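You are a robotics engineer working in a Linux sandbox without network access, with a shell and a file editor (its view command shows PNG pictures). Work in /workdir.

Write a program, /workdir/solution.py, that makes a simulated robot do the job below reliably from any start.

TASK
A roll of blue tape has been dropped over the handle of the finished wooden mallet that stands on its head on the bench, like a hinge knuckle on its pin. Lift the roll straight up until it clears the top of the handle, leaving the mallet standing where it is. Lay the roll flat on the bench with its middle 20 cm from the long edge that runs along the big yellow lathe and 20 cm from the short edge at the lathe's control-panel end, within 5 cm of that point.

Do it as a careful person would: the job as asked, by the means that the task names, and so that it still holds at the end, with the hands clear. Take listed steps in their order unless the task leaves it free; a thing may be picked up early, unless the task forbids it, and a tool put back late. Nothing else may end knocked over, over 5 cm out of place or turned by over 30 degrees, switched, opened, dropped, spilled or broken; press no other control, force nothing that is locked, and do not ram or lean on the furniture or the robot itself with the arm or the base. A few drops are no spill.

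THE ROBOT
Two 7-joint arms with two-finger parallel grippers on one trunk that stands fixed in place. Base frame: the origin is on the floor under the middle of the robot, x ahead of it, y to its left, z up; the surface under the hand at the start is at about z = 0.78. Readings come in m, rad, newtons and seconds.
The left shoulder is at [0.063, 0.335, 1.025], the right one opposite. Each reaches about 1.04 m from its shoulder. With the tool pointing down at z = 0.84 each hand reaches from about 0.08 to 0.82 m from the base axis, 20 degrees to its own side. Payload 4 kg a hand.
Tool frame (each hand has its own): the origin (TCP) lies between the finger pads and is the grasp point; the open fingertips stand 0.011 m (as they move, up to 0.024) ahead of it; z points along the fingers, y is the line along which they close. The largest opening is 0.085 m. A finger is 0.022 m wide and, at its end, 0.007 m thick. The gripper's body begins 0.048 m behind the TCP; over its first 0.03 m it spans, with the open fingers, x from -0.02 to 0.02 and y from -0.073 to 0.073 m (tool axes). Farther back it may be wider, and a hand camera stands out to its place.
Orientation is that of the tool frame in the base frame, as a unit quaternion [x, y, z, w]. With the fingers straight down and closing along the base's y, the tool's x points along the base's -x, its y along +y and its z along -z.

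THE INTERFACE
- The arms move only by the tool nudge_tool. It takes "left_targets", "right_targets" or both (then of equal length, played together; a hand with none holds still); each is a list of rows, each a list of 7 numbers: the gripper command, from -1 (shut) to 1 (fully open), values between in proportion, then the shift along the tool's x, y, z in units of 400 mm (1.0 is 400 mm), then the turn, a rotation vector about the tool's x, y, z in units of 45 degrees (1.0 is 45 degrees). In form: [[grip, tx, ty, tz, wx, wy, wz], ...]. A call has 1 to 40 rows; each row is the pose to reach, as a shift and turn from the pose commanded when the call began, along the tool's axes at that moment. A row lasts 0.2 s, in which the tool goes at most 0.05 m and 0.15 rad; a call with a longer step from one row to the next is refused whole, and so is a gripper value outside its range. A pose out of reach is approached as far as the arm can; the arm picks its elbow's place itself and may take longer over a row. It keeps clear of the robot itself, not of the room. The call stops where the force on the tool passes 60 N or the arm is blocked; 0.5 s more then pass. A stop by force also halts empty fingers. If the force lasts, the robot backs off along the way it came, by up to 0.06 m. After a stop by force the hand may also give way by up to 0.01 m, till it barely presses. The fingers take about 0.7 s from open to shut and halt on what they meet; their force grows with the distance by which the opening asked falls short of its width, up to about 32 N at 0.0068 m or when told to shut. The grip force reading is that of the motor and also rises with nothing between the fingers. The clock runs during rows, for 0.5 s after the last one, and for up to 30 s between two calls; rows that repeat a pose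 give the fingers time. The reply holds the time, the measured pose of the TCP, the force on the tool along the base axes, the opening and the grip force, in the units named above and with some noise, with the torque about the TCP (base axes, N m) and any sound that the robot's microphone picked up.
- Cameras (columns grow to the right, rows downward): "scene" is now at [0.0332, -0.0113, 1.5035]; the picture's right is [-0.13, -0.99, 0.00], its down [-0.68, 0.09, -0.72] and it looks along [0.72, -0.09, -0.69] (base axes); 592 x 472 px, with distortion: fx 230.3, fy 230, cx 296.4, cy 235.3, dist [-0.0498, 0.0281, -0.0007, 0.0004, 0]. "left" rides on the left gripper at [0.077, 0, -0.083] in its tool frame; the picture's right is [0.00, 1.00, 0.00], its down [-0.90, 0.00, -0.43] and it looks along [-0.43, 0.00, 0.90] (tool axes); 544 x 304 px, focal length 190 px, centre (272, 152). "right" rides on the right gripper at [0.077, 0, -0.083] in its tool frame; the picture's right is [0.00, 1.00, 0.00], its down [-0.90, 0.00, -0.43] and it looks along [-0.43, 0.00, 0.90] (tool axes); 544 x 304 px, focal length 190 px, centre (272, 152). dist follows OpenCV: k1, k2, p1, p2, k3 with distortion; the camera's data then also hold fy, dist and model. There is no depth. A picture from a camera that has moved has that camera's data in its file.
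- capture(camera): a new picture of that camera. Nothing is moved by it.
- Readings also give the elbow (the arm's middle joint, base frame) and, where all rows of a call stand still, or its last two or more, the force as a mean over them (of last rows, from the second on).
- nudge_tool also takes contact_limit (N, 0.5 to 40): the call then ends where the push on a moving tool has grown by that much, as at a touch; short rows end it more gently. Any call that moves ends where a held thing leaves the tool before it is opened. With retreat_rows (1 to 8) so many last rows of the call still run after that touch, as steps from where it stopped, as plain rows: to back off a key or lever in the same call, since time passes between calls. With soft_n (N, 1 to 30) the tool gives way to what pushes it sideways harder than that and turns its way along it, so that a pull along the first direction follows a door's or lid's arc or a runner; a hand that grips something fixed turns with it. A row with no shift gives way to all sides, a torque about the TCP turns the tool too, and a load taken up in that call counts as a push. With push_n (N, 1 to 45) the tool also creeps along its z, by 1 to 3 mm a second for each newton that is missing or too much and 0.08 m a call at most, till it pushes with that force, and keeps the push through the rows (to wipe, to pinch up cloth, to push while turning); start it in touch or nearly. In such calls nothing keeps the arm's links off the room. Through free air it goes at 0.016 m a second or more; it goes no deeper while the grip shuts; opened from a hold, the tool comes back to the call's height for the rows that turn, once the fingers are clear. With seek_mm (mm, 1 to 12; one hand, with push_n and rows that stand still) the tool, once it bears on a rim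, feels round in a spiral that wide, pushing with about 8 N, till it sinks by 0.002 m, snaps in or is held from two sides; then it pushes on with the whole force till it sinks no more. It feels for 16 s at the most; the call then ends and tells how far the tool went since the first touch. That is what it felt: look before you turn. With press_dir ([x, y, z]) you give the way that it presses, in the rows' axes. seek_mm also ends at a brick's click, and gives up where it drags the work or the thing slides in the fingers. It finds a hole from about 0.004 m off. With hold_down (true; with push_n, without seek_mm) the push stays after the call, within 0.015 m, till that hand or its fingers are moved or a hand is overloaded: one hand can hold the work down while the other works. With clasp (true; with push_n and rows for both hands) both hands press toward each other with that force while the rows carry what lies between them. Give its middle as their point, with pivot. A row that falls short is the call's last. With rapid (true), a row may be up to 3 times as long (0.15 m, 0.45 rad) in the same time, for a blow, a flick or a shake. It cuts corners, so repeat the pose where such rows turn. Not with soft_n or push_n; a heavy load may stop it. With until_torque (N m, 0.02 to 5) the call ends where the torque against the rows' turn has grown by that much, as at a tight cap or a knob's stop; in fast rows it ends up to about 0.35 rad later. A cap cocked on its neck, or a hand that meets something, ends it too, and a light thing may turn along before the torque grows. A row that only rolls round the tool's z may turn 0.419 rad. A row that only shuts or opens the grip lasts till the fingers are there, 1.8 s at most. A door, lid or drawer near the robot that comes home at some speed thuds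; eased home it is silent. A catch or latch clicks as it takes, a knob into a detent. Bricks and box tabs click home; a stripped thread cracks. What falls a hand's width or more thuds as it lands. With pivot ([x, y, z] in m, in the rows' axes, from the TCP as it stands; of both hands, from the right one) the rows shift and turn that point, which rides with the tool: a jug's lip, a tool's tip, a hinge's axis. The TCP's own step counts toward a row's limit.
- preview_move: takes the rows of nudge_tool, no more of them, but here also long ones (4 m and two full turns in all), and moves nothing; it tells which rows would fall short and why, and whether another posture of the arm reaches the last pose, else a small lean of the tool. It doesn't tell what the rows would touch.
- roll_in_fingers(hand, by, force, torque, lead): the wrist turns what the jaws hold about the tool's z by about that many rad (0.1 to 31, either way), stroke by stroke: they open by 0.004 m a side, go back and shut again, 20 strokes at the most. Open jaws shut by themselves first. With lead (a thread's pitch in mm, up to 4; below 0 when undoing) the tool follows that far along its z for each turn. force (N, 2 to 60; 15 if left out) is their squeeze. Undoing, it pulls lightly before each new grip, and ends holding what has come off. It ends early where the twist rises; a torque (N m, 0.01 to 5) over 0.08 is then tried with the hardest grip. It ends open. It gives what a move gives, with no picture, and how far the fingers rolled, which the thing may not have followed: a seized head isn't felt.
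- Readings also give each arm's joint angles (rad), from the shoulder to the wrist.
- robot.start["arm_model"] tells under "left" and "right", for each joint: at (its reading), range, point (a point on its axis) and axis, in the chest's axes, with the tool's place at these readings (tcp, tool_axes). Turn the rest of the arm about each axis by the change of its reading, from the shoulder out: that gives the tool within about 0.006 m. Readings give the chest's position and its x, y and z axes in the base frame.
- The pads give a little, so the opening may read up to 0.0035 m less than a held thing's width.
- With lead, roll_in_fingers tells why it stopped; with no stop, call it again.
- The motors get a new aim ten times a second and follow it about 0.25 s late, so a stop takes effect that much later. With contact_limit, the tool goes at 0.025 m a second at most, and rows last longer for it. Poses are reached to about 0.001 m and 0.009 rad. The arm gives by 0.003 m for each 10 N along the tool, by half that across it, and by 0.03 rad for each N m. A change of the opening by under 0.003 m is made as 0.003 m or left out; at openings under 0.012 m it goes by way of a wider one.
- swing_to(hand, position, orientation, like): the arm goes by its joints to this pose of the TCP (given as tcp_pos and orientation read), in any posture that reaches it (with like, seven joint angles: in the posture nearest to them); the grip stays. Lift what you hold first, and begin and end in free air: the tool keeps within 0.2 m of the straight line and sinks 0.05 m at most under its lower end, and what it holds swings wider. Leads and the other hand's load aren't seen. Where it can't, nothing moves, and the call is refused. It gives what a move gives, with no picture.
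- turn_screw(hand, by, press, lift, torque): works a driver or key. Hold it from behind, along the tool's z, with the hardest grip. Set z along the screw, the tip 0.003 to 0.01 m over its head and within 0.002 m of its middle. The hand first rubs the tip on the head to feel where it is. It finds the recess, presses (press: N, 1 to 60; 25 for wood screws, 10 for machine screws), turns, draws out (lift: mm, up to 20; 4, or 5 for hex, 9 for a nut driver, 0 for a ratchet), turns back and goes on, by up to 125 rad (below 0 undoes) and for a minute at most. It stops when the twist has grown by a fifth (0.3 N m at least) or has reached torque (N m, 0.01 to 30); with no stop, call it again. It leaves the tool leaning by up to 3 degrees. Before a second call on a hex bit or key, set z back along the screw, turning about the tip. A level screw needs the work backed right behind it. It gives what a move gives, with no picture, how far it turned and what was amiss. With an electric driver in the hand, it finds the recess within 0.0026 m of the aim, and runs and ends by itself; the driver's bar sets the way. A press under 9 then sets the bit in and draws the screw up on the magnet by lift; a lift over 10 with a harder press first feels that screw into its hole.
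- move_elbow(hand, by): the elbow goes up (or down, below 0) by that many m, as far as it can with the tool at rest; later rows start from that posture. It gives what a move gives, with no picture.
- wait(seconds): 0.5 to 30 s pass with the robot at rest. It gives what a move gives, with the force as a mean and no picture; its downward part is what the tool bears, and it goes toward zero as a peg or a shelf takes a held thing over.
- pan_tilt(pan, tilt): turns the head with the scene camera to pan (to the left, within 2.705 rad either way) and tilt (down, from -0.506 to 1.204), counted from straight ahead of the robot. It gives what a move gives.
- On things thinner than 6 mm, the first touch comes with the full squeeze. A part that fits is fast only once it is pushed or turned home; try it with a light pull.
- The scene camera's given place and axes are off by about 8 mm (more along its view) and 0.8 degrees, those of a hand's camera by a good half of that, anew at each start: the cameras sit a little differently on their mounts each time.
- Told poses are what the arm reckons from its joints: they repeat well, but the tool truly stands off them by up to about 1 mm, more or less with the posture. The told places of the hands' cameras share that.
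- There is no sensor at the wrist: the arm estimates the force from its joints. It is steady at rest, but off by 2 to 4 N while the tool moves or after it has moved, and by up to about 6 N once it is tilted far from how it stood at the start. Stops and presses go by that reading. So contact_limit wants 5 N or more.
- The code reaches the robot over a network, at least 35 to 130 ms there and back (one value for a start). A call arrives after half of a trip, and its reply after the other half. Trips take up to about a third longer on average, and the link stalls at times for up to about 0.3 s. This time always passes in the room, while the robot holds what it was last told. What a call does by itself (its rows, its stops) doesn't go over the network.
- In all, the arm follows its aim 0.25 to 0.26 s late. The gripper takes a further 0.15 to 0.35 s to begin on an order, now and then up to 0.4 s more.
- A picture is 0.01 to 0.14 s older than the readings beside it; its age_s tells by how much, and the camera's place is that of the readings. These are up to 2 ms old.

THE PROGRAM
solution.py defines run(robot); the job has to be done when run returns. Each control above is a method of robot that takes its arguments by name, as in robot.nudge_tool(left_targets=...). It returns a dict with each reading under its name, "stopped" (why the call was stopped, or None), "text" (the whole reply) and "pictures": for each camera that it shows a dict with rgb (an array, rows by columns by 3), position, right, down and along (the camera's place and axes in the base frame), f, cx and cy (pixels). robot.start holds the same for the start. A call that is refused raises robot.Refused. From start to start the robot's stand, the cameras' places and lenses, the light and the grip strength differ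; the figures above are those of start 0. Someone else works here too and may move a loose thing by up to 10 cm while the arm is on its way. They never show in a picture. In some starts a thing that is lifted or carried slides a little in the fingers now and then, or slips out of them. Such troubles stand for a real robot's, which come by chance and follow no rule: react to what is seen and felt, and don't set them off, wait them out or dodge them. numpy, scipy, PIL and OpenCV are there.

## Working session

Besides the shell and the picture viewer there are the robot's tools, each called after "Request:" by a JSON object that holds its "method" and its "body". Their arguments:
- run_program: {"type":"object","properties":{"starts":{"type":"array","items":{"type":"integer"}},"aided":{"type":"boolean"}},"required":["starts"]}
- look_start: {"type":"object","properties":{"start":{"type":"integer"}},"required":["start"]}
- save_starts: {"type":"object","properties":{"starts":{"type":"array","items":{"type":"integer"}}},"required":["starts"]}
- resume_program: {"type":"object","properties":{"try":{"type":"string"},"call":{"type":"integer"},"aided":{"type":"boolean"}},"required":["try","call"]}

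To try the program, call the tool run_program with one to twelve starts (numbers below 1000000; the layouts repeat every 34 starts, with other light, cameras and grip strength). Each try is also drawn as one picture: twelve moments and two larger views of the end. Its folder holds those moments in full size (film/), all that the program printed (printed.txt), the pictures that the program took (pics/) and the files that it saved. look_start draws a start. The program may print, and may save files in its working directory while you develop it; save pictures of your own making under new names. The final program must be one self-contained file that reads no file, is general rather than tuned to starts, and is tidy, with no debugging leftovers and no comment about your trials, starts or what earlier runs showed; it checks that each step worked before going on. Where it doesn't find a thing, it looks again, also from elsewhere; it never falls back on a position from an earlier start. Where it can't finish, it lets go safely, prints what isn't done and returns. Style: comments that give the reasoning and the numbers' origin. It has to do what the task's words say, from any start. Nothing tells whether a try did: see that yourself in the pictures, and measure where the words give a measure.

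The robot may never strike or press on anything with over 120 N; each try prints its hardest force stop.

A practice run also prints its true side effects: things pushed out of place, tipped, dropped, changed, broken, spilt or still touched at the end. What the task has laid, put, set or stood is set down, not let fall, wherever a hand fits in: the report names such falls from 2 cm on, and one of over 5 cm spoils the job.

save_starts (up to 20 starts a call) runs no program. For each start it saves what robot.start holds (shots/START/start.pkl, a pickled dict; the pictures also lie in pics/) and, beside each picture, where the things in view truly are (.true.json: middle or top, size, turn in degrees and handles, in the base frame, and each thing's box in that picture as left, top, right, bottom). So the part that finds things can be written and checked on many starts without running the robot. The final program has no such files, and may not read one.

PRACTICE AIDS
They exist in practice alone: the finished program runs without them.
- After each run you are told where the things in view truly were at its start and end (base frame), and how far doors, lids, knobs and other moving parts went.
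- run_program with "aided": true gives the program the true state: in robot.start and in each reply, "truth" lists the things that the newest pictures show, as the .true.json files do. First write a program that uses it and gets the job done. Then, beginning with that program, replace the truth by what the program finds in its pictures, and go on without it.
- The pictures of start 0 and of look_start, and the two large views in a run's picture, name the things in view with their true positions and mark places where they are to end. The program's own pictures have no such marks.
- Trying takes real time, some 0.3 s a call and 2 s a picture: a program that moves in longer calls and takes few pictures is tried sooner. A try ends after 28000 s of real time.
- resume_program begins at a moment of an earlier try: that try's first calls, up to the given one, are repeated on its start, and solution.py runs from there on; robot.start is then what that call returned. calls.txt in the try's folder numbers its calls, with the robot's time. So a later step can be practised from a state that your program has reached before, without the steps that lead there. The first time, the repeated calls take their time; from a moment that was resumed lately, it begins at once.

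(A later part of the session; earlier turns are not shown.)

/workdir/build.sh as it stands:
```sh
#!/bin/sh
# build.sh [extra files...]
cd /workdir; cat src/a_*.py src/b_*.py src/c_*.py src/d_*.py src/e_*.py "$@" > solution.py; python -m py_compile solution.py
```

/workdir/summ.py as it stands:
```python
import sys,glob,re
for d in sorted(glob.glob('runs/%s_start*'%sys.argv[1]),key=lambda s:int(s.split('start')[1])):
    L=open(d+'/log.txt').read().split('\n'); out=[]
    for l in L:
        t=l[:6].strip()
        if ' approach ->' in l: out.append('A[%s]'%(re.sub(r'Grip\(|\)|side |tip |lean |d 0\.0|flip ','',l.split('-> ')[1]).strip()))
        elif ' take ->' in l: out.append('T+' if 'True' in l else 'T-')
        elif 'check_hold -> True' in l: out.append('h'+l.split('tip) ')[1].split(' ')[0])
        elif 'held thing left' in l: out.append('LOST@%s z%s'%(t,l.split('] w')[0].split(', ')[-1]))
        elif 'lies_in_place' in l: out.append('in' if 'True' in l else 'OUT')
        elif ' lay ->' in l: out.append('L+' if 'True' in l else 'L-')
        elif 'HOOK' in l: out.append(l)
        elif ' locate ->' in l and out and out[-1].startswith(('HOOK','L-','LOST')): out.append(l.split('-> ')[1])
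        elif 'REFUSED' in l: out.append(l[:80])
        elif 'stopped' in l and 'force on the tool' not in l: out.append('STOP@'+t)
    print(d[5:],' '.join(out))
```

View /workdir/runs/016_start38/film.png

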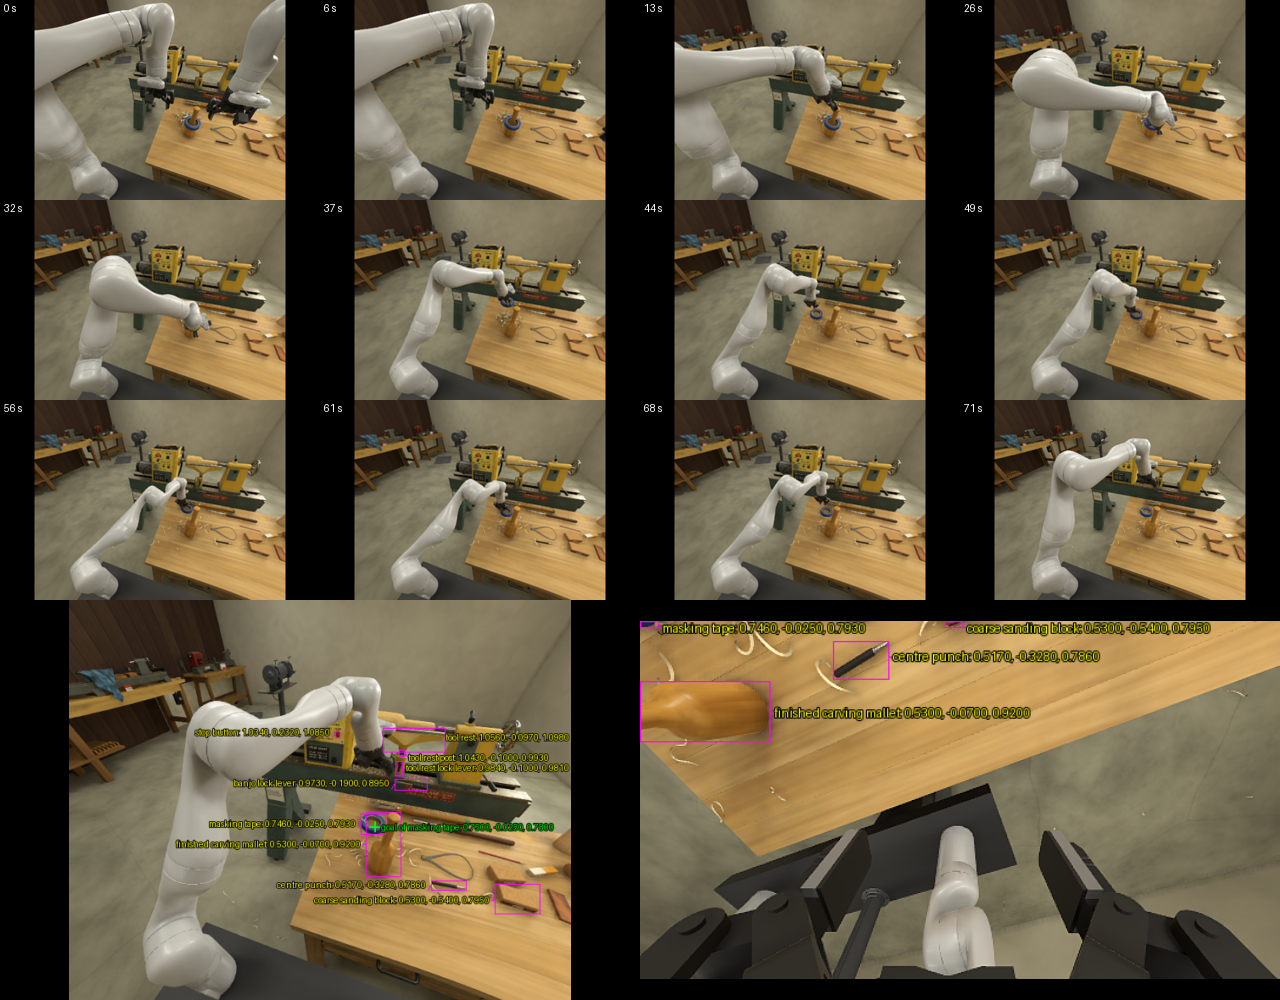

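```bash
cd /workdir && sed -n '/approach/,/HOOK drop/p' runs/016_start38/log.txt | head -30 | cut -c1-200; echo; for r in 013 014 015; do python summ.py $r; done
```

```text
  26.0 approach -> Grip(side -160 tip 22 lean -20 d 0.015 flip 0) 
  26.0     find_roll #5 Roll([ 0.53   -0.069   0.9087] tilt 0.4) err [-0.   1.  -1.3] true tilt 0 mallet [0.53, -0.07, 0.92] 0.07s
  27.4       move left 3 [0.4677, -0.0855, 0.9476] w 0.0344 F [-0.6, -0.6, 2.9] j [1.  0.5 0.1 1.7 0.4 0.5 0.1] 
  27.4     find_roll #6 Roll([ 0.5299 -0.0695  0.909 ] tilt 0.4) err [-0.1  0.5 -1. ] true tilt 0 mallet [0.53, -0.07, 0.92] 0.05s
  29.4       move left 6 [0.4767, -0.0818, 0.9259] w 0.0344 F [0.5, 0.3, 2.3] j [1.  0.5 0.1 1.8 0.4 0.5 0.1] 
  30.6       move left 1 [0.4767, -0.082, 0.926] w 0.0276 F [0.1, 0.4, 2.1] j [1.  0.5 0.1 1.8 0.4 0.5 0.1] 
  31.8       move left 3 [0.473, -0.083, 0.9241] w 0.0188 F [0.3, 1.3, 1.2] j [1.  0.5 0.1 1.8 0.4 0.4 0. ] 
  31.8 take -> True 
  34.5       move left 10 [0.4738, -0.0772, 1.1268] w 0.0172 F [-0.6, -0.1, 0.8] j [ 0.9  0.3 -0.   1.3  0.3  1.   0.3] 
  34.5     find_roll #7 Roll([ 0.5263 -0.0606  1.1076] tilt 15.6) err [ 0.3  0.4 -2.4] true tilt 15 mallet [0.53, -0.07, 0.92] 0.07s
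  34.5 check_hold -> True low 300.6 depth(mid tip) 3.0 mm, misalign -8.3 deg, w 0.0172
  34.5 lift_off -> True 
  37.2       move left 8 [0.6824, -0.0222, 0.9547] w 0.0172 F [1.2, 1.0, -0.5] j [ 0.3  0.7 -0.1  1.2 -0.2  0.8  0.9] 
  38.4       move left 1 [0.6828, -0.0221, 0.9551] w 0.0348 F [0.7, 0.2, 0.3] j [ 0.3  0.7 -0.1  1.2 -0.2  0.8  0.9] 
HOOK drop
  44.5 approach -> Grip(side 80 tip 0 lean 20 d 0.018 flip 0) 
  44.5     find_roll #9 Roll([0.6889 0.0615 0.7918] tilt 0.9) err [-1.1  0.5 -1.2] true tilt 0 mallet [0.53, -0.07, 0.92] 0.06s
  45.7       move left 2 [0.6907, 0.1071, 0.8404] w 0.0348 F [-0.3, 0.6, 2.1] j [ 0.5  0.8  0.3  1.4 -0.3  0.6 -0. ] 
  45.7     find_roll #10 Roll([0.6891 0.0613 0.7922] tilt 0.6) err [-0.9  0.3 -0.8] true tilt 0 mallet [0.53, -0.07, 0.92] 0.05s
  47.9       move left 7 [0.6916, 0.1083, 0.8122] w 0.0348 F [-1.0, 2.0, 2.4] j [ 0.5  0.9  0.3  1.4 -0.3  0.6 -0. ] 
  49.5       move left 3 [0.6916, 0.1084, 0.8125] w 0.02 F [-0.8, 2.1, 2.6] j [ 0.5  0.9  0.3  1.4 -0.3  0.6 -0. ] 
  49.5 take -> True 
  50.9       move left 4 [0.6911, 0.1085, 0.8577] w 0.0208 F [-0.8, 0.3, 0.3] j [ 0.5  0.8  0.3  1.4 -0.3  0.7  0. ] 
  50.9     find_roll #11 Roll([0.6886 0.063  0.8277] tilt 7.7) err [-1.4  0.  -1.3] true tilt 8 mallet [0.53, -0.07, 0.92] 0.06s
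  50.9 check_hold -> True low 27.8 depth(mid tip) 11.2 mm, misalign 6.8 deg, w 0.0208
  50.9 lift_from_bench -> True 
  52.8       move left 3 [0.7946, 0.0243, 0.8621] w 0.0208 F [-0.7, 0.9, -0.2] j [ 0.4  1.2  0.3  0.5 -0.3  1.2 -0.1] 
  52.8     find_roll #12 Roll([ 0.7903 -0.0245  0.8379] tilt 0.6) err [-1.7  0.5 -2.1] true tilt 1 mallet [0.53, -0.07, 0.92] 0.03s
  52.8 check_hold -> True low 44.9 depth(mid tip) 11.0 mm, misalign 6.5 deg, w 0.0208
  54.0       move left 2 [0.7942, 0.024, 0.8319] w 0.0208 F [0.5, 0.8, -0.1] j [ 0.4  1.2  0.3  0.6 -0.3  1.1 -0.1] 

013_start5 A[-140 22 -20 15 0] T+ LOST@32.8 z1.05 Roll([ 0.5956 -0.0692  0.9026] tilt 24.2)  A[81 22 20 15 0] T+ h13.9 h13.9 h13.9 L+ in OUT A[-120 0 -35 22 0] T+ h16.8 h17.0 h16.9 L+ in in in
013_start13 A[-140 22 -20 15 0] T+ h11.2 h11.6 h11.6 L+ in OUT A[-120 0 -35 22 0] T+ h17.6 h17.7 h17.9 L+ in in in
013_start14 A[-140 22 -20 15 0] T+ h10.1 h10.4 h11.2 L+ in OUT A[80 0 20 18 0] T+ h14.3 LOST@61.2 z0.8584 L- Roll([0.7495 0.0319 0.7895] tilt 0.0)  A[-120 0 -20 18 0] T+ h14.0 h14.1 h14.3 L+ in in in
013_start15 A[-140 22 -20 15 0] T+ h12.0 h12.1 h12.2 L+ in in in in
013_start16 A[-160 22 -20 15 0] T+ h12.6 h12.5 h12.5 L+ in in in in
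013_start17 A[-140 22 -20 15 0] T+ h9.7 h9.7 h9.5 L+ in OUT A[-120 0 -35 22 0] T+ h16.3 LOST@57.4 z0.8554 L- Roll([ 0.824  -0.0401  0.7921] tilt 0.0)  A[-120 0 -35 22 0] T+ h15.8 h15.8 h11.4 L+ in in in
013_start18 A[-140 22 -20 15 0] T+ h6.7 h6.3 h6.2 L+ in in in
013_start19 A[-140 22 -20 15 0] T+ h11.1 h11.2 h10.7 L+ in OUT A[-120 0 -35 22 0] T+ h15.5 h15.4 h15.5 L+ in in in OUT A[80 0 20 18 0] T+ h15.8 h15.9 h15.9 L+ in in in
013_start20 A[-140 22 -20 15 0] T+ h10.8 h11.4 h11.5 L+ in in in
013_start21 A[-140 22 -20 15 0] T+ h9.6 h10.4 h10.2 L+ in in in
013_start22 A[-140 22 -20 15 0] T+ h9.9 h10.0 h9.8 L+ OUT A[-120 0 -35 22 0] T+ h14.5 h14.5 h14.6 L+ in in in
013_start23 A[-140 22 -20 15 0] T+ h11.6 h12.1 h13.6 h13.6 h13.4 L+ in in in
014_start13 A[-140 22 -20 15 0] T+ h9.1 h9.2 h9.4 h9.5 h9.2 L+ in in in
014_start14 A[-140 22 -20 15 0] T+ h12.1 h12.7 h12.9 h13.1 h13.0 L+ in in in
014_start15 A[-140 22 -20 15 0] T+ h10.2 h10.9 h11.8 h11.0 h11.2 L+ in in in
014_start17 A[-140 22 -20 15 0] T+ h11.0 h11.1 h10.9 h11.2 h10.9 L+ in in in
014_start19 A[-140 22 -20 15 0] T+ h10.7 h10.5 h10.9 h10.8 h10.5 L+ in in in
014_start22 A[-140 22 -20 15 0] T+ LOST@31.0 z1.0046 Roll([ 0.5806 -0.0188  0.9104] tilt 0.0)  A[-140 22 -20 15 0] T+ h10.6 h10.5 h10.7 h10.8 h10.4 L+ in in in
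015_start24 A[-140 22 -20 15 0] T+ HOOK drop Roll([ 0.53   -0.0135  0.909 ] tilt 8.7)  A[80 8 20 15 0] T- A[-160 0 -20 12 0] T+ h8.7 h7.9 h8.0 h7.8 h8.2 L+ in in in
015_start25 A[-140 22 -20 15 0] T+ HOOK drop Roll([ 0.5817 -0.0028  0.9056] tilt 24.5)  A[123 0 20 12 0] T+ h9.6 h9.7 h9.7 h9.7 h10.2 L+ in in in
015_start26 A[-140 22 -20 15 0] T+ h10.9 HOOK drop Roll([ 0.5366 -0.0047  0.9037] tilt 25.3)  A[160 0 -20 12 1] T+ h9.0 h9.2 h8.9 h9.1 h9.1 L+ in in in
015_start27 A[-140 22 -20 15 0] T+ h11.0 HOOK drop Roll([0.6806 0.0252 0.7914] tilt 0.0)  A[80 0 20 22 0] T+ h16.8 h16.7 h17.0 h16.9 h16.8 L+ in OUT A[-120 0 -35 22 0] T+ h15.3 h15.2 h15.5 h15.4 h15.3 L+ in in in
015_start28 A[-140 22 -20 15 0] T+ h12.0 HOOK unreachable HOOK drop Roll([ 0.5836 -0.0035  0.9067] tilt 0.0)  A[-140 22 -20 15 0] T- A[179 0 -20 15 1] T+ h10.9 h11.2 h11.0 h11.0 h11.0 L+ in in in
015_start29 A[-140 22 -20 15 0] T+ h12.5 HOOK unreachable HOOK drop Roll([ 0.5807 -0.0028  0.9057] tilt 25.6)  A[-162 8 -20 15 1] T+ h12.3 h12.0 h10.7 h10.8 h11.0 L+ in in in
015_start30 A[-140 22 -20 15 0] T+ h10.3 HOOK drop Roll([ 0.4476 -0.0026  0.7914] tilt 0.0)  A[-140 0 -20 22 0] T+ h18.9 h18.7 h18.8 h18.9 h18.7 L+ in in in
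015_start31 A[-140 22 -20 15 0] T+ h5.1 h5.0 HOOK drop Roll([0.5982 0.1016 0.7914] tilt 0.0)  A[-120 0 -20 22 0] T+ h18.6 h18.8 h18.9 h18.9 h18.8 L+ in in in
015_start32 A[-140 22 -20 15 0] T+ h12.1 HOOK unreachable HOOK drop Roll([ 0.5869 -0.0042  0.9028] tilt 24.4)  A[102 0 20 12 0] T- A[141 0 20 15 0] T- A[142 8 20 15 0] T+ h15.5 h15.5 h15.5 h15.5 h15.5 h10.7 h10.7 L+ in in in
015_start33 A[-140 22 -20 15 0] T+ h12.1 HOOK drop Roll([ 0.6264 -0.1601  0.797 ] tilt 0.0)  A[-140 0 -20 22 0] T+ h18.5 h18.6 h18.5 h18.5 h18.5 h18.5 h18.5 h18.5 h18.5 h18.5 LOST@58.5 z0.856 L- Roll([ 0.8038 -0.0572  0.7922] tilt 0.0)  A[60 0 35 22 0] T+ h14.8 h15.0 h15.2 h15.1 h15.1 L+ in in in
```

```bash
cd /workdir && ./build.sh && wc -l solution.py && grep -n -i -E "truth|debug|pickle|open\(|hook|trial|start [0-9]" solution.py; python -m pyflakes solution.py 2>&1 | head
```

```text
1064 solution.py
python3.13: No module named pyflakes
```

Request:
{"method": "run_program", "body": {"starts": [100,101,102,103,104,105,106,107,108,109,110,111]}}

```text
start 100: the program ran to its end; ended at 59 s after 36 calls; force stops 0; side effects: none; picture: runs/017_start100/film.png
truly, at the start (base frame, m): masking tape middle [0.58, -0.02, 0.91], turned -90.0 degrees; turning bench top [0.76, -0.395, 0.78], turned -90.0 degrees; finished carving mallet middle [0.58, -0.02, 0.92], turned -90.0 degrees
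truly, at the end (base frame, m): masking tape middle [0.793, 0.03, 0.792], turned -137.0 degrees; turning bench top [0.76, -0.395, 0.78], turned -90.0 degrees; finished carving mallet middle [0.58, -0.02, 0.92], turned -90.0 degrees; tool rest lock lever middle [1.034, -0.05, 0.981], turned to 0.0 degrees (shut 0.0, open 90.0); tool rest middle [1.106, -0.047, 1.098], turned to 0.0 degrees (shut -25.0, open 25.0); tool rest post middle [1.093, -0.05, 0.993], slid to -0.0 (shut -0.024, open 0.025); stop button middle [1.084, 0.282, 1.085], slid to -0.0 (shut 0.0, open 0.004); banjo lock lever middle [1.023, -0.14, 0.895], turned to -0.0 degrees (shut 0.0, open 50.0)
truly, parts that move: tool rest lock lever turns from 0 (shut) to 90 (open) degrees: 0 at the start, 0 to 0 on the way, 0 at the end; tool rest turns from -25 (shut) to 25 (open) degrees: 0 at the start, 0 to 0 on the way, 0 at the end; tool rest post slides from -24 (shut) to 25 (open) mm: -0 at the start, -0 to -0 on the way, -0 at the end; banjo lock lever turns from 0 (shut) to 50 (open) degrees: -0 at the start, -0 to -0 on the way, -0 at the end; caliper leg turns from 0 (shut) to 45 (open) degrees: 0 at the start, 0 to 0 on the way, 0 at the end; left bench drawer slides from 0 (shut) to 340 (open) mm: 0 at the start, 0 to 0 on the way, 0 at the end; belt cover hand nut turns from 0 (shut) to 360 (open) degrees: 0 at the start, 0 to 0 on the way, 0 at the end; tool rest banjo slides from -30 (shut) to 70 (open) mm: -0 at the start, -0 to -0 on the way, -0 at the end
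The roll lies flat at its place.

start 101: the program ran to its end; ended at 66 s after 47 calls; force stops 0; side effects: none; picture: runs/017_start101/film.png
truly, at the start (base frame, m): masking tape middle [0.58, -0.02, 0.91], turned -90.0 degrees; turning bench top [0.76, -0.395, 0.78], turned -90.0 degrees; finished carving mallet middle [0.58, -0.02, 0.92], turned -90.0 degrees
truly, at the end (base frame, m): masking tape middle [0.802, 0.032, 0.792], turned 33.0 degrees; turning bench top [0.76, -0.395, 0.78], turned -90.0 degrees; finished carving mallet middle [0.58, -0.02, 0.92], turned -90.0 degrees; tool rest lock lever middle [1.034, -0.05, 0.981], turned to 0.0 degrees (shut 0.0, open 90.0); tool rest middle [1.106, -0.047, 1.098], turned to 0.0 degrees (shut -25.0, open 25.0); tool rest post middle [1.093, -0.05, 0.993], slid to -0.0 (shut -0.024, open 0.025); stop button middle [1.084, 0.282, 1.085], slid to -0.0 (shut 0.0, open 0.004); banjo lock lever middle [1.023, -0.14, 0.895], turned to -0.0 degrees (shut 0.0, open 50.0); start button middle [1.084, 0.335, 1.085], slid to -0.0 (shut 0.0, open 0.004)
truly, parts that move: tool rest lock lever turns from 0 (shut) to 90 (open) degrees: 0 at the start, 0 to 0 on the way, 0 at the end; tool rest turns from -25 (shut) to 25 (open) degrees: 0 at the start, 0 to 0 on the way, 0 at the end; tool rest post slides from -24 (shut) to 25 (open) mm: -0 at the start, -0 to -0 on the way, -0 at the end; direction knob turns from -30 (shut) to 30 (open) degrees: -30 at the start, -30 to -30 on the way, -30 at the end; stop button slides from 0 (shut) to 4 (open) mm: -0 at the start, -0 to -0 on the way, -0 at the end; banjo lock lever turns from 0 (shut) to 50 (open) degrees: -0 at the start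, -0 to -0 on the way, -0 at the end; caliper leg turns from 0 (shut) to 45 (open) degrees: 0 at the start, 0 to 0 on the way, 0 at the end; left bench drawer slides from 0 (shut) to 340 (open) mm: 0 at the start, 0 to 0 on the way, 0 at the end
The roll has slipped from the fingers; looking for it.
The roll lies flat at its place.

start 102: the program ran to its end; ended at 52 s after 36 calls; force stops 0; side effects: none; picture: runs/017_start102/film.png
truly, at the start (base frame, m): masking tape middle [0.53, -0.07, 0.91], turned -90.0 degrees; turning bench top [0.71, -0.445, 0.78], turned -90.0 degrees; finished carving mallet middle [0.53, -0.07, 0.92], turned -90.0 degrees
truly, at the end (base frame, m): masking tape middle [0.749, -0.02, 0.792], turned -90.0 degrees; turning bench top [0.71, -0.445, 0.78], turned -90.0 degrees; finished carving mallet middle [0.53, -0.07, 0.92], turned -90.0 degrees; tool rest lock lever middle [0.984, -0.1, 0.981], turned to 0.0 degrees (shut 0.0, open 90.0); tool rest middle [1.056, -0.097, 1.098], turned to 0.0 degrees (shut -25.0, open 25.0); tool rest post middle [1.043, -0.1, 0.993], slid to -0.0 (shut -0.024, open 0.025); direction knob middle [1.018, 0.242, 1.187], turned to -30.0 degrees (shut -30.0, open 30.0); stop button middle [1.034, 0.232, 1.085], slid to -0.0 (shut 0.0, open 0.004); banjo lock lever middle [0.973, -0.19, 0.895], turned to -0.0 degrees (shut 0.0, open 50.0); coarse sanding block middle [0.53, -0.54, 0.795], turned -94.0 degrees; start button middle [1.034, 0.285, 1.085], slid to -0.0 (shut 0.0, open 0.004); centre punch middle [0.517, -0.328, 0.786], turned -86.0 degrees
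truly, parts that move: tool rest lock lever turns from 0 (shut) to 90 (open) degrees: 0 at the start, 0 to 0 on the way, 0 at the end; tool rest turns from -25 (shut) to 25 (open) degrees: 0 at the start, 0 to 0 on the way, 0 at the end; tool rest post slides from -24 (shut) to 25 (open) mm: -0 at the start, -0 to -0 on the way, -0 at the end; banjo lock lever turns from 0 (shut) to 50 (open) degrees: -0 at the start, -0 to -0 on the way, -0 at the end; belt cover hand nut turns from 0 (shut) to 360 (open) degrees: 0 at the start, 0 to 0 on the way, 0 at the end; caliper leg turns from 0 (shut) to 45 (open) degrees: 0 at the start, 0 to 0 on the way, 0 at the end; left bench drawer slides from 0 (shut) to 340 (open) mm: 0 at the start, 0 to 0 on the way, 0 at the end; tool rest banjo slides from -30 (shut) to 70 (open) mm: -0 at the start, -0 to -0 on the way, -0 at the end
The roll lies flat at its place.

start 103: the program ran to its end; ended at 52 s after 36 calls; force stops 0; side effects: none; picture: runs/017_start103/film.png
truly, at the start (base frame, m): masking tape middle [0.58, -0.07, 0.91], turned -90.0 degrees; turning bench top [0.76, -0.445, 0.78], turned -90.0 degrees; finished carving mallet middle [0.58, -0.07, 0.92], turned -90.0 degrees
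truly, at the end (base frame, m): masking tape middle [0.797, -0.023, 0.792], turned -95.0 degrees; turning bench top [0.76, -0.445, 0.78], turned -90.0 degrees; finished carving mallet middle [0.58, -0.07, 0.92], turned -90.0 degrees; tool rest lock lever middle [1.034, -0.1, 0.981], turned to 0.0 degrees (shut 0.0, open 90.0); tool rest middle [1.106, -0.097, 1.098], turned to 0.0 degrees (shut -25.0, open 25.0); tool rest post middle [1.093, -0.1, 0.993], slid to -0.0 (shut -0.024, open 0.025); stop button middle [1.084, 0.232, 1.085], slid to -0.0 (shut 0.0, open 0.004); banjo lock lever middle [1.023, -0.19, 0.895], turned to -0.0 degrees (shut 0.0, open 50.0)
truly, parts that move: tool rest lock lever turns from 0 (shut) to 90 (open) degrees: 0 at the start, 0 to 0 on the way, 0 at the end; tool rest turns from -25 (shut) to 25 (open) degrees: 0 at the start, 0 to 0 on the way, 0 at the end; tool rest post slides from -24 (shut) to 25 (open) mm: -0 at the start, -0 to -0 on the way, -0 at the end; direction knob turns from -30 (shut) to 30 (open) degrees: -30 at the start, -30 to -30 on the way, -30 at the end; stop button slides from 0 (shut) to 4 (open) mm: -0 at the start, -0 to -0 on the way, -0 at the end; banjo lock lever turns from 0 (shut) to 50 (open) degrees: -0 at the start, -0 to -0 on the way, -0 at the end; caliper leg turns from 0 (shut) to 45 (open) degrees: 0 at the start, 0 to 0 on the way, 0 at the end; left bench drawer slides from 0 (shut) to 340 (open) mm: 0 at the start, 0 to 0 on the way, 0 at the end
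The roll lies flat at its place.

start 104: the program ran to its end; ended at 55 s after 36 calls; force stops 0; side effects: none; picture: runs/017_start104/film.png
truly, at the start (base frame, m): masking tape middle [0.53, -0.02, 0.91], turned -90.0 degrees; turning bench top [0.71, -0.395, 0.78], turned -90.0 degrees; finished carving mallet middle [0.53, -0.02, 0.92], turned -90.0 degrees; centre punch middle [0.517, -0.278, 0.786], turned -86.0 degrees
truly, at the end (base frame, m): masking tape middle [0.749, 0.03, 0.792], turned -89.0 degrees; turning bench top [0.71, -0.395, 0.78], turned -90.0 degrees; finished carving mallet middle [0.53, -0.02, 0.92], turned -90.0 degrees; tool rest lock lever middle [0.984, -0.05, 0.981], turned to 0.0 degrees (shut 0.0, open 90.0); tool rest middle [1.056, -0.047, 1.098], turned to 0.0 degrees (shut -25.0, open 25.0); tool rest post middle [1.043, -0.05, 0.993], slid to -0.0 (shut -0.024, open 0.025); direction knob middle [1.018, 0.292, 1.187], turned to -30.0 degrees (shut -30.0, open 30.0); stop button middle [1.034, 0.282, 1.085], slid to -0.0 (shut 0.0, open 0.004); banjo lock lever middle [0.973, -0.14, 0.895], turned to -0.0 degrees (shut 0.0, open 50.0); coarse sanding block middle [0.53, -0.49, 0.795], turned -94.0 degrees; start button middle [1.034, 0.335, 1.085], slid to -0.0 (shut 0.0, open 0.004)
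truly, parts that move: tool rest lock lever turns from 0 (shut) to 90 (open) degrees: 0 at the start, 0 to 0 on the way, 0 at the end; tool rest turns from -25 (shut) to 25 (open) degrees: 0 at the start, 0 to 0 on the way, 0 at the end; tool rest post slides from -24 (shut) to 25 (open) mm: -0 at the start, -0 to -0 on the way, -0 at the end; direction knob turns from -30 (shut) to 30 (open) degrees: -30 at the start, -30 to -30 on the way, -30 at the end; banjo lock lever turns from 0 (shut) to 50 (open) degrees: -0 at the start, -0 to -0 on the way, -0 at the end; stop button slides from 0 (shut) to 4 (open) mm: -0 at the start, -0 to -0 on the way, -0 at the end; caliper leg turns from 0 (shut) to 45 (open) degrees: 0 at the start, 0 to 0 on the way, 0 at the end; left bench drawer slides from 0 (shut) to 340 (open) mm: 0 at the start, 0 to 0 on the way, 0 at the end
The roll lies flat at its place.

start 105: the program ran to its end; ended at 55 s after 36 calls; force stops 0; side effects: none; picture: runs/017_start105/film.png
truly, at the start (base frame, m): masking tape middle [0.58, -0.02, 0.91], turned -90.0 degrees; turning bench top [0.76, -0.395, 0.78], turned -90.0 degrees; finished carving mallet middle [0.58, -0.02, 0.92], turned -90.0 degrees
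truly, at the end (base frame, m): masking tape middle [0.797, 0.03, 0.792], turned -88.0 degrees; turning bench top [0.76, -0.395, 0.78], turned -90.0 degrees; finished carving mallet middle [0.581, -0.019, 0.92], turned -90.0 degrees; tool rest lock lever middle [1.034, -0.05, 0.981], turned to 0.0 degrees (shut 0.0, open 90.0); tool rest middle [1.106, -0.047, 1.098], turned to 0.0 degrees (shut -25.0, open 25.0); tool rest post middle [1.093, -0.05, 0.993], slid to -0.0 (shut -0.024, open 0.025); direction knob middle [1.068, 0.292, 1.187], turned to -30.0 degrees (shut -30.0, open 30.0); stop button middle [1.084, 0.282, 1.085], slid to -0.0 (shut 0.0, open 0.004); banjo lock lever middle [1.023, -0.14, 0.895], turned to -0.0 degrees (shut 0.0, open 50.0); start button middle [1.084, 0.335, 1.085], slid to -0.0 (shut 0.0, open 0.004)
truly, parts that move: tool rest lock lever turns from 0 (shut) to 90 (open) degrees: 0 at the start, 0 to 0 on the way, 0 at the end; tool rest turns from -25 (shut) to 25 (open) degrees: 0 at the start, 0 to 0 on the way, 0 at the end; tool rest post slides from -24 (shut) to 25 (open) mm: -0 at the start, -0 to -0 on the way, -0 at the end; direction knob turns from -30 (shut) to 30 (open) degrees: -30 at the start, -30 to -30 on the way, -30 at the end; banjo lock lever turns from 0 (shut) to 50 (open) degrees: -0 at the start, -0 to -0 on the way, -0 at the end; stop button slides from 0 (shut) to 4 (open) mm: -0 at the start, -0 to -0 on the way, -0 at the end; caliper leg turns from 0 (shut) to 45 (open) degrees: 0 at the start, 0 to 0 on the way, 0 at the end; left bench drawer slides from 0 (shut) to 340 (open) mm: 0 at the start, 0 to 0 on the way, 0 at the end
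The roll lies flat at its place.

start 106: the program ran to its end; ended at 56 s after 36 calls; force stops 0; side effects: none; picture: runs/017_start106/film.png
truly, at the start (base frame, m): masking tape middle [0.53, -0.07, 0.91], turned -90.0 degrees; turning bench top [0.71, -0.445, 0.78], turned -90.0 degrees; finished carving mallet middle [0.53, -0.07, 0.92], turned -90.0 degrees; centre punch middle [0.517, -0.328, 0.786], turned -86.0 degrees
truly, at the end (base frame, m): masking tape middle [0.743, -0.022, 0.792], turned -90.0 degrees; turning bench top [0.71, -0.445, 0.78], turned -90.0 degrees; finished carving mallet middle [0.53, -0.07, 0.92], turned -90.0 degrees; tool rest lock lever middle [0.984, -0.1, 0.981], turned to 0.0 degrees (shut 0.0, open 90.0); tool rest middle [1.056, -0.097, 1.098], turned to 0.0 degrees (shut -25.0, open 25.0); tool rest post middle [1.043, -0.1, 0.993], slid to -0.0 (shut -0.024, open 0.025); stop button middle [1.034, 0.232, 1.085], slid to -0.0 (shut 0.0, open 0.004); banjo lock lever middle [0.973, -0.19, 0.895], turned to -0.0 degrees (shut 0.0, open 50.0); coarse sanding block middle [0.53, -0.54, 0.795], turned -94.0 degrees; centre punch middle [0.517, -0.328, 0.786], turned -86.0 degrees; start button middle [1.034, 0.285, 1.085], slid to -0.0 (shut 0.0, open 0.004)
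truly, parts that move: tool rest lock lever turns from 0 (shut) to 90 (open) degrees: 0 at the start, 0 to 0 on the way, 0 at the end; tool rest turns from -25 (shut) to 25 (open) degrees: 0 at the start, 0 to 0 on the way, 0 at the end; tool rest post slides from -24 (shut) to 25 (open) mm: -0 at the start, -0 to -0 on the way, -0 at the end; banjo lock lever turns from 0 (shut) to 50 (open) degrees: -0 at the start, -0 to -0 on the way, -0 at the end; caliper leg turns from 0 (shut) to 45 (open) degrees: 0 at the start, 0 to 0 on the way, 0 at the end; left bench drawer slides from 0 (shut) to 340 (open) mm: 0 at the start, 0 to 0 on the way, 0 at the end; tool rest banjo slides from -30 (shut) to 70 (open) mm: -0 at the start, -0 to -0 on the way, -0 at the end; belt cover hand nut turns from 0 (shut) to 360 (open) degrees: 0 at the start, 0 to 0 on the way, 0 at the end
The roll lies flat at its place.

start 107: the program ran to its end; ended at 65 s after 47 calls; force stops 0; side effects: none; picture: runs/017_start107/film.png
truly, at the start (base frame, m): masking tape middle [0.58, -0.07, 0.91], turned -90.0 degrees; turning bench top [0.76, -0.445, 0.78], turned -90.0 degrees; finished carving mallet middle [0.58, -0.07, 0.92], turned -90.0 degrees; centre punch middle [0.567, -0.328, 0.786], turned -86.0 degrees
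truly, at the end (base frame, m): masking tape middle [0.795, -0.022, 0.793], turned -104.0 degrees; turning bench top [0.76, -0.445, 0.78], turned -90.0 degrees; finished carving mallet middle [0.58, -0.07, 0.92], turned -92.0 degrees; tool rest lock lever middle [1.034, -0.1, 0.981], turned to 0.0 degrees (shut 0.0, open 90.0); tool rest middle [1.106, -0.097, 1.098], turned to -0.0 degrees (shut -25.0, open 25.0); tool rest post middle [1.093, -0.1, 0.993], slid to -0.0 (shut -0.024, open 0.025); stop button middle [1.084, 0.232, 1.085], slid to -0.0 (shut 0.0, open 0.004); banjo lock lever middle [1.023, -0.19, 0.895], turned to -0.0 degrees (shut 0.0, open 50.0)
truly, parts that move: tool rest lock lever turns from 0 (shut) to 90 (open) degrees: 0 at the start, 0 to 0 on the way, 0 at the end; tool rest turns from -25 (shut) to 25 (open) degrees: 0 at the start, 0 to 0 on the way, -0 at the end; tool rest post slides from -24 (shut) to 25 (open) mm: -0 at the start, -0 to -0 on the way, -0 at the end; direction knob turns from -30 (shut) to 30 (open) degrees: -30 at the start, -30 to -30 on the way, -30 at the end; stop button slides from 0 (shut) to 4 (open) mm: -0 at the start, -0 to -0 on the way, -0 at the end; banjo lock lever turns from 0 (shut) to 50 (open) degrees: -0 at the start, -0 to -0 on the way, -0 at the end; start button slides from 0 (shut) to 4 (open) mm: -0 at the start, -0 to -0 on the way, -0 at the end; caliper leg turns from 0 (shut) to 45 (open) degrees: 0 at the start, 0 to 0 on the way, 0 at the end
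The roll has slipped from the fingers; looking for it.
The roll lies flat at its place.

start 108: the program ran to its end; ended at 56 s after 36 calls; force stops 0; side effects: none; picture: runs/017_start108/film.png
truly, at the start (base frame, m): masking tape middle [0.53, -0.02, 0.91], turned -90.0 degrees; turning bench top [0.71, -0.395, 0.78], turned -90.0 degrees; finished carving mallet middle [0.53, -0.02, 0.92], turned -90.0 degrees
truly, at the end (base frame, m): masking tape middle [0.746, 0.028, 0.792], turned -87.0 degrees; turning bench top [0.71, -0.395, 0.78], turned -90.0 degrees; finished carving mallet middle [0.53, -0.02, 0.92], turned -90.0 degrees; tool rest lock lever middle [0.984, -0.05, 0.981], turned to 0.0 degrees (shut 0.0, open 90.0); tool rest middle [1.056, -0.047, 1.098], turned to 0.0 degrees (shut -25.0, open 25.0); tool rest post middle [1.043, -0.05, 0.993], slid to -0.0 (shut -0.024, open 0.025); direction knob middle [1.018, 0.292, 1.187], turned to -30.0 degrees (shut -30.0, open 30.0); stop button middle [1.034, 0.282, 1.085], slid to -0.0 (shut 0.0, open 0.004); banjo lock lever middle [0.973, -0.14, 0.895], turned to -0.0 degrees (shut 0.0, open 50.0); coarse sanding block middle [0.53, -0.49, 0.795], turned -94.0 degrees
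truly, parts that move: tool rest lock lever turns from 0 (shut) to 90 (open) degrees: 0 at the start, 0 to 0 on the way, 0 at the end; tool rest turns from -25 (shut) to 25 (open) degrees: 0 at the start, 0 to 0 on the way, 0 at the end; tool rest post slides from -24 (shut) to 25 (open) mm: -0 at the start, -0 to -0 on the way, -0 at the end; direction knob turns from -30 (shut) to 30 (open) degrees: -30 at the start, -30 to -30 on the way, -30 at the end; stop button slides from 0 (shut) to 4 (open) mm: -0 at the start, -0 to -0 on the way, -0 at the end; banjo lock lever turns from 0 (shut) to 50 (open) degrees: -0 at the start, -0 to -0 on the way, -0 at the end; caliper leg turns from 0 (shut) to 45 (open) degrees: 0 at the start, 0 to 0 on the way, 0 at the end; left bench drawer slides from 0 (shut) to 340 (open) mm: 0 at the start, 0 to 0 on the way, 0 at the end
The roll lies flat at its place.

start 109: the program ran to its end; ended at 112 s after 88 calls; force stops 0; side effects: none; picture: runs/017_start109/film.png
truly, at the start (base frame, m): masking tape middle [0.58, -0.02, 0.91], turned -90.0 degrees; turning bench top [0.76, -0.395, 0.78], turned -90.0 degrees; finished carving mallet middle [0.58, -0.02, 0.92], turned -90.0 degrees
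truly, at the end (base frame, m): masking tape middle [0.8, 0.029, 0.792], turned 21.0 degrees; turning bench top [0.76, -0.395, 0.78], turned -90.0 degrees; finished carving mallet middle [0.58, -0.02, 0.92], turned -90.0 degrees; tool rest lock lever middle [1.034, -0.05, 0.981], turned to 0.0 degrees (shut 0.0, open 90.0); tool rest middle [1.106, -0.047, 1.098], turned to 0.0 degrees (shut -25.0, open 25.0); tool rest post middle [1.093, -0.05, 0.993], slid to -0.0 (shut -0.024, open 0.025); stop button middle [1.084, 0.282, 1.085], slid to -0.0 (shut 0.0, open 0.004); banjo lock lever middle [1.023, -0.14, 0.895], turned to -0.0 degrees (shut 0.0, open 50.0)
truly, parts that move: tool rest lock lever turns from 0 (shut) to 90 (open) degrees: 0 at the start, 0 to 0 on the way, 0 at the end; tool rest turns from -25 (shut) to 25 (open) degrees: 0 at the start, 0 to 0 on the way, 0 at the end; tool rest post slides from -24 (shut) to 25 (open) mm: -0 at the start, -0 to -0 on the way, -0 at the end; direction knob turns from -30 (shut) to 30 (open) degrees: -30 at the start, -30 to -30 on the way, -30 at the end; stop button slides from 0 (shut) to 4 (open) mm: -0 at the start, -0 to -0 on the way, -0 at the end; banjo lock lever turns from 0 (shut) to 50 (open) degrees: -0 at the start, -0 to -0 on the way, -0 at the end; caliper leg turns from 0 (shut) to 45 (open) degrees: 0 at the start, 0 to 0 on the way, 0 at the end; left bench drawer slides from 0 (shut) to 340 (open) mm: 0 at the start, 0 to 0 on the way, 0 at the end
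The roll lies flat at its place.

start 110: the program ran to its end; ended at 55 s after 36 calls; force stops 0; side effects: none; picture: runs/017_start110/film.png
truly, at the start (base frame, m): masking tape middle [0.53, -0.07, 0.91], turned -90.0 degrees; turning bench top [0.71, -0.445, 0.78], turned -90.0 degrees; finished carving mallet middle [0.53, -0.07, 0.92], turned -90.0 degrees
truly, at the end (base frame, m): masking tape middle [0.746, -0.026, 0.792], turned -90.0 degrees; turning bench top [0.71, -0.445, 0.78], turned -90.0 degrees; finished carving mallet middle [0.53, -0.07, 0.92], turned -90.0 degrees; tool rest lock lever middle [0.984, -0.1, 0.981], turned to 0.0 degrees (shut 0.0, open 90.0); tool rest middle [1.056, -0.097, 1.098], turned to 0.0 degrees (shut -25.0, open 25.0); tool rest post middle [1.043, -0.1, 0.993], slid to -0.0 (shut -0.024, open 0.025); stop button middle [1.034, 0.232, 1.085], slid to -0.0 (shut 0.0, open 0.004); banjo lock lever middle [0.973, -0.19, 0.895], turned to -0.0 degrees (shut 0.0, open 50.0); coarse sanding block middle [0.53, -0.54, 0.795], turned -94.0 degrees; centre punch middle [0.517, -0.328, 0.786], turned -86.0 degrees; start button middle [1.034, 0.285, 1.085], slid to -0.0 (shut 0.0, open 0.004)
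truly, parts that move: tool rest lock lever turns from 0 (shut) to 90 (open) degrees: 0 at the start, 0 to 0 on the way, 0 at the end; tool rest turns from -25 (shut) to 25 (open) degrees: 0 at the start, 0 to 0 on the way, 0 at the end; tool rest post slides from -24 (shut) to 25 (open) mm: -0 at the start, -0 to -0 on the way, -0 at the end; direction knob turns from -30 (shut) to 30 (open) degrees: -30 at the start, -30 to -30 on the way, -30 at the end; stop button slides from 0 (shut) to 4 (open) mm: -0 at the start, -0 to -0 on the way, -0 at the end; banjo lock lever turns from 0 (shut) to 50 (open) degrees: -0 at the start, -0 to -0 on the way, -0 at the end; caliper leg turns from 0 (shut) to 45 (open) degrees: 0 at the start, 0 to 0 on the way, 0 at the end; left bench drawer slides from 0 (shut) to 340 (open) mm: 0 at the start, 0 to 0 on the way, 0 at the end
The roll lies flat at its place.

start 111: the program ran to its end; ended at 57 s after 36 calls; force stops 0; side effects: none; picture: runs/017_start111/film.png
truly, at the start (base frame, m): masking tape middle [0.58, -0.07, 0.91], turned -90.0 degrees; turning bench top [0.76, -0.445, 0.78], turned -90.0 degrees; finished carving mallet middle [0.58, -0.07, 0.92], turned -90.0 degrees
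truly, at the end (base frame, m): masking tape middle [0.795, -0.021, 0.792], turned -97.0 degrees; turning bench top [0.76, -0.445, 0.78], turned -90.0 degrees; finished carving mallet middle [0.58, -0.07, 0.92], turned -90.0 degrees; tool rest lock lever middle [1.034, -0.1, 0.981], turned to 0.0 degrees (shut 0.0, open 90.0); tool rest middle [1.106, -0.097, 1.098], turned to 0.0 degrees (shut -25.0, open 25.0); tool rest post middle [1.093, -0.1, 0.993], slid to -0.0 (shut -0.024, open 0.025); stop button middle [1.084, 0.232, 1.085], slid to -0.0 (shut 0.0, open 0.004); banjo lock lever middle [1.023, -0.19, 0.895], turned to -0.0 degrees (shut 0.0, open 50.0)
truly, parts that move: tool rest lock lever turns from 0 (shut) to 90 (open) degrees: 0 at the start, 0 to 0 on the way, 0 at the end; tool rest turns from -25 (shut) to 25 (open) degrees: 0 at the start, 0 to 0 on the way, 0 at the end; tool rest post slides from -24 (shut) to 25 (open) mm: -0 at the start, -0 to -0 on the way, -0 at the end; banjo lock lever turns from 0 (shut) to 50 (open) degrees: -0 at the start, -0 to -0 on the way, -0 at the end; belt cover hand nut turns from 0 (shut) to 360 (open) degrees: 0 at the start, 0 to 0 on the way, 0 at the end; caliper leg turns from 0 (shut) to 45 (open) degrees: 0 at the start, 0 to 0 on the way, 0 at the end; left bench drawer slides from 0 (shut) to 340 (open) mm: 0 at the start, 0 to 0 on the way, 0 at the end; tool rest banjo slides from -30 (shut) to 70 (open) mm: -0 at the start, -0 to -0 on the way, -0 at the end
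The roll lies flat at its place.
```

```bash
cd /workdir && ls runs/017_start109 runs/017_start109/pics | head -80; cut -c1-160 runs/017_start109/calls.txt
```

```text
runs/017_start109:
calls.txt
film
film.png
pics
printed.txt
solution.py

runs/017_start109/pics:
000_left.json
000_left.png
000_right.json
000_right.png
000_scene.json
000_scene.png
007_left.json
007_left.png
009_left.json
009_left.png
010_left.json
010_left.png
011_left.json
011_left.png
014_left.json
014_left.png
016_left.json
016_left.png
022_left.json
022_left.png
025_left.json
025_left.png
028_left.json
028_left.png
031_left.json
031_left.png
033_left.json
033_left.png
037_left.json
037_left.png
039_left.json
039_left.png
040_left.json
040_left.png
043_left.json
043_left.png
045_left.json
045_left.png
050_left.json
050_left.png
052_left.json
052_left.png
056_left.json
056_left.png
058_left.json
058_left.png
061_left.json
061_left.png
064_left.json
064_left.png
067_left.json
067_left.png
068_left.json
068_left.png
070_left.json
070_left.png
072_left.json
072_left.png
075_left.json
075_left.png
080_left.json
080_left.png
082_left.json
082_left.png
086_left.json
086_left.png
088_left.json
088_left.png
090_left.json
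090_left.png
093_left.json
1 5.9 s nudge_tool
2 7.7 s nudge_tool
3 13.2 s nudge_tool
4 14.4 s nudge_tool
5 14.5 s capture
6 16.9 s nudge_tool
7 16.9 s capture
8 17.6 s capture
9 17.9 s capture
10 25.2 s nudge_tool
11 25.3 s capture
12 26.6 s nudge_tool
13 26.6 s capture
14 28.5 s nudge_tool
15 29.7 s nudge_tool
16 30.9 s nudge_tool
17 33.5 s nudge_tool
18 33.6 s capture
19 37.3 s nudge_tool
20 37.4 s capture
21 39.5 s nudge_tool
22 41.0 s nudge_tool
23 41.1 s capture
24 43.2 s nudge_tool
25 43.3 s capture
26 44.7 s nudge_tool
27 44.8 s capture
28 46.8 s nudge_tool
29 48.7 s nudge_tool
30 48.8 s capture
31 51.4 s wait
32 51.5 s capture
33 51.7 s capture
34 54.3 s nudge_tool
35 54.4 s capture
36 55.4 s nudge_tool
37 55.5 s capture
38 57.8 s nudge_tool
39 59.6 s nudge_tool
40 61.0 s nudge_tool
41 61.1 s capture
42 62.8 s nudge_tool
43 62.9 s capture
44 64.7 s nudge_tool
45 66.8 s nudge_tool
46 66.9 s capture
47 69.7 s nudge_tool
48 69.8 s capture
49 70.9 s nudge_tool
50 71.0 s capture
51 72.9 s nudge_tool
52 74.7 s nudge_tool
53 74.8 s capture
54 77.5 s wait
55 77.6 s capture
56 77.8 s capture
57 80.0 s nudge_tool
58 80.1 s capture
59 81.4 s nudge_tool
60 81.5 s capture
61 82.8 s nudge_tool
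62 82.9 s capture
63 85.4 s nudge_tool
64 87.6 s nudge_tool
65 89.0 s nudge_tool
66 89.1 s capture
67 91.2 s nudge_tool
68 91.3 s capture
69 92.6 s nudge_tool
70 94.5 s nudge_tool
71 94.6 s capture
72 96.1 s nudge_tool
73 96.2 s capture
74 97.6 s nudge_tool
75 97.7 s capture
76 99.8 s nudge_tool
77 99.8 s capture
78 101.0 s nudge_tool
79 101.1 s capture
80 102.4 s nudge_tool
81 104.4 s nudge_tool
82 104.5 s capture
83 107.1 s wait
84 107.2 s capture
85 109.9 s wait
86 110.0 s capture
87 112.3 s nudge_tool
88 112.4 s capture
```

View /workdir/runs/017_start109/film.png

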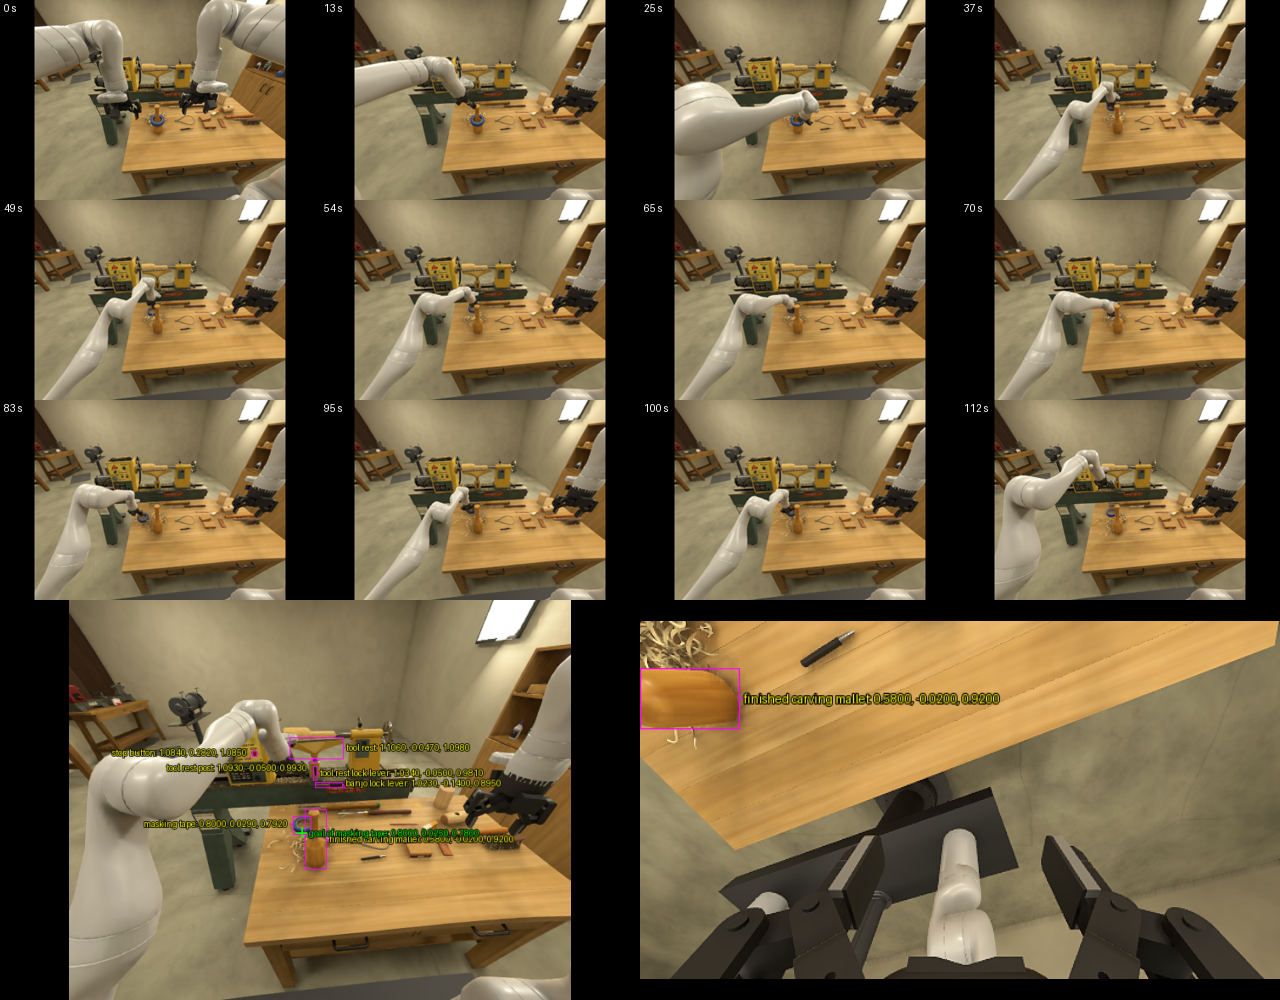

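```bash
cd /workdir && ls runs/017_start109/pics/*.png | tr '\n' ' '; python - <<'E'
import cv2,numpy as np
ids=[10,25,28,31,33,37,39,40,50,52,56,58,61,64,67,68,80,82,86,88,90]
ims=[]
import glob
fs=sorted(glob.glob('runs/017_start109/pics/*_left.png'))
fs=fs[7:]
for f in fs:
    im=cv2.imread(f); im=cv2.resize(im,(362,202)); cv2.putText(im,f[-12:-9],(5,20),0,0.7,(0,255,255),2); ims.append(im)
while len(ims)%4: ims.append(ims[0]*0)
cv2.imwrite('pics/m109.png',np.vstack([np.hstack(ims[i:i+4]) for i in range(0,len(ims),4)]))
E
```

```text
runs/017_start109/pics/000_left.png runs/017_start109/pics/000_right.png runs/017_start109/pics/000_scene.png runs/017_start109/pics/007_left.png runs/017_start109/pics/009_left.png runs/017_start109/pics/010_left.png runs/017_start109/pics/011_left.png runs/017_start109/pics/014_left.png runs/017_start109/pics/016_left.png runs/017_start109/pics/022_left.png runs/017_start109/pics/025_left.png runs/017_start109/pics/028_left.png runs/017_start109/pics/031_left.png runs/017_start109/pics/033_left.png runs/017_start109/pics/037_left.png runs/017_start109/pics/039_left.png runs/017_start109/pics/040_left.png runs/017_start109/pics/043_left.png runs/017_start109/pics/045_left.png runs/017_start109/pics/050_left.png runs/017_start109/pics/052_left.png runs/017_start109/pics/056_left.png runs/017_start109/pics/058_left.png runs/017_start109/pics/061_left.png runs/017_start109/pics/064_left.png runs/017_start109/pics/067_left.png runs/017_start109/pics/068_left.png runs/017_start109/pics/070_left.png runs/017_start109/pics/072_left.png runs/017_start109/pics/075_left.png runs/017_start109/pics/080_left.png runs/017_start109/pics/082_left.png runs/017_start109/pics/086_left.png runs/017_start109/pics/088_left.png runs/017_start109/pics/090_left.png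 runs/017_start109/pics/093_left.png runs/017_start109/pics/095_left.png runs/017_start109/pics/098_left.png runs/017_start109/pics/101_left.png runs/017_start109/pics/103_left.png runs/017_start109/pics/105_left.png 
```

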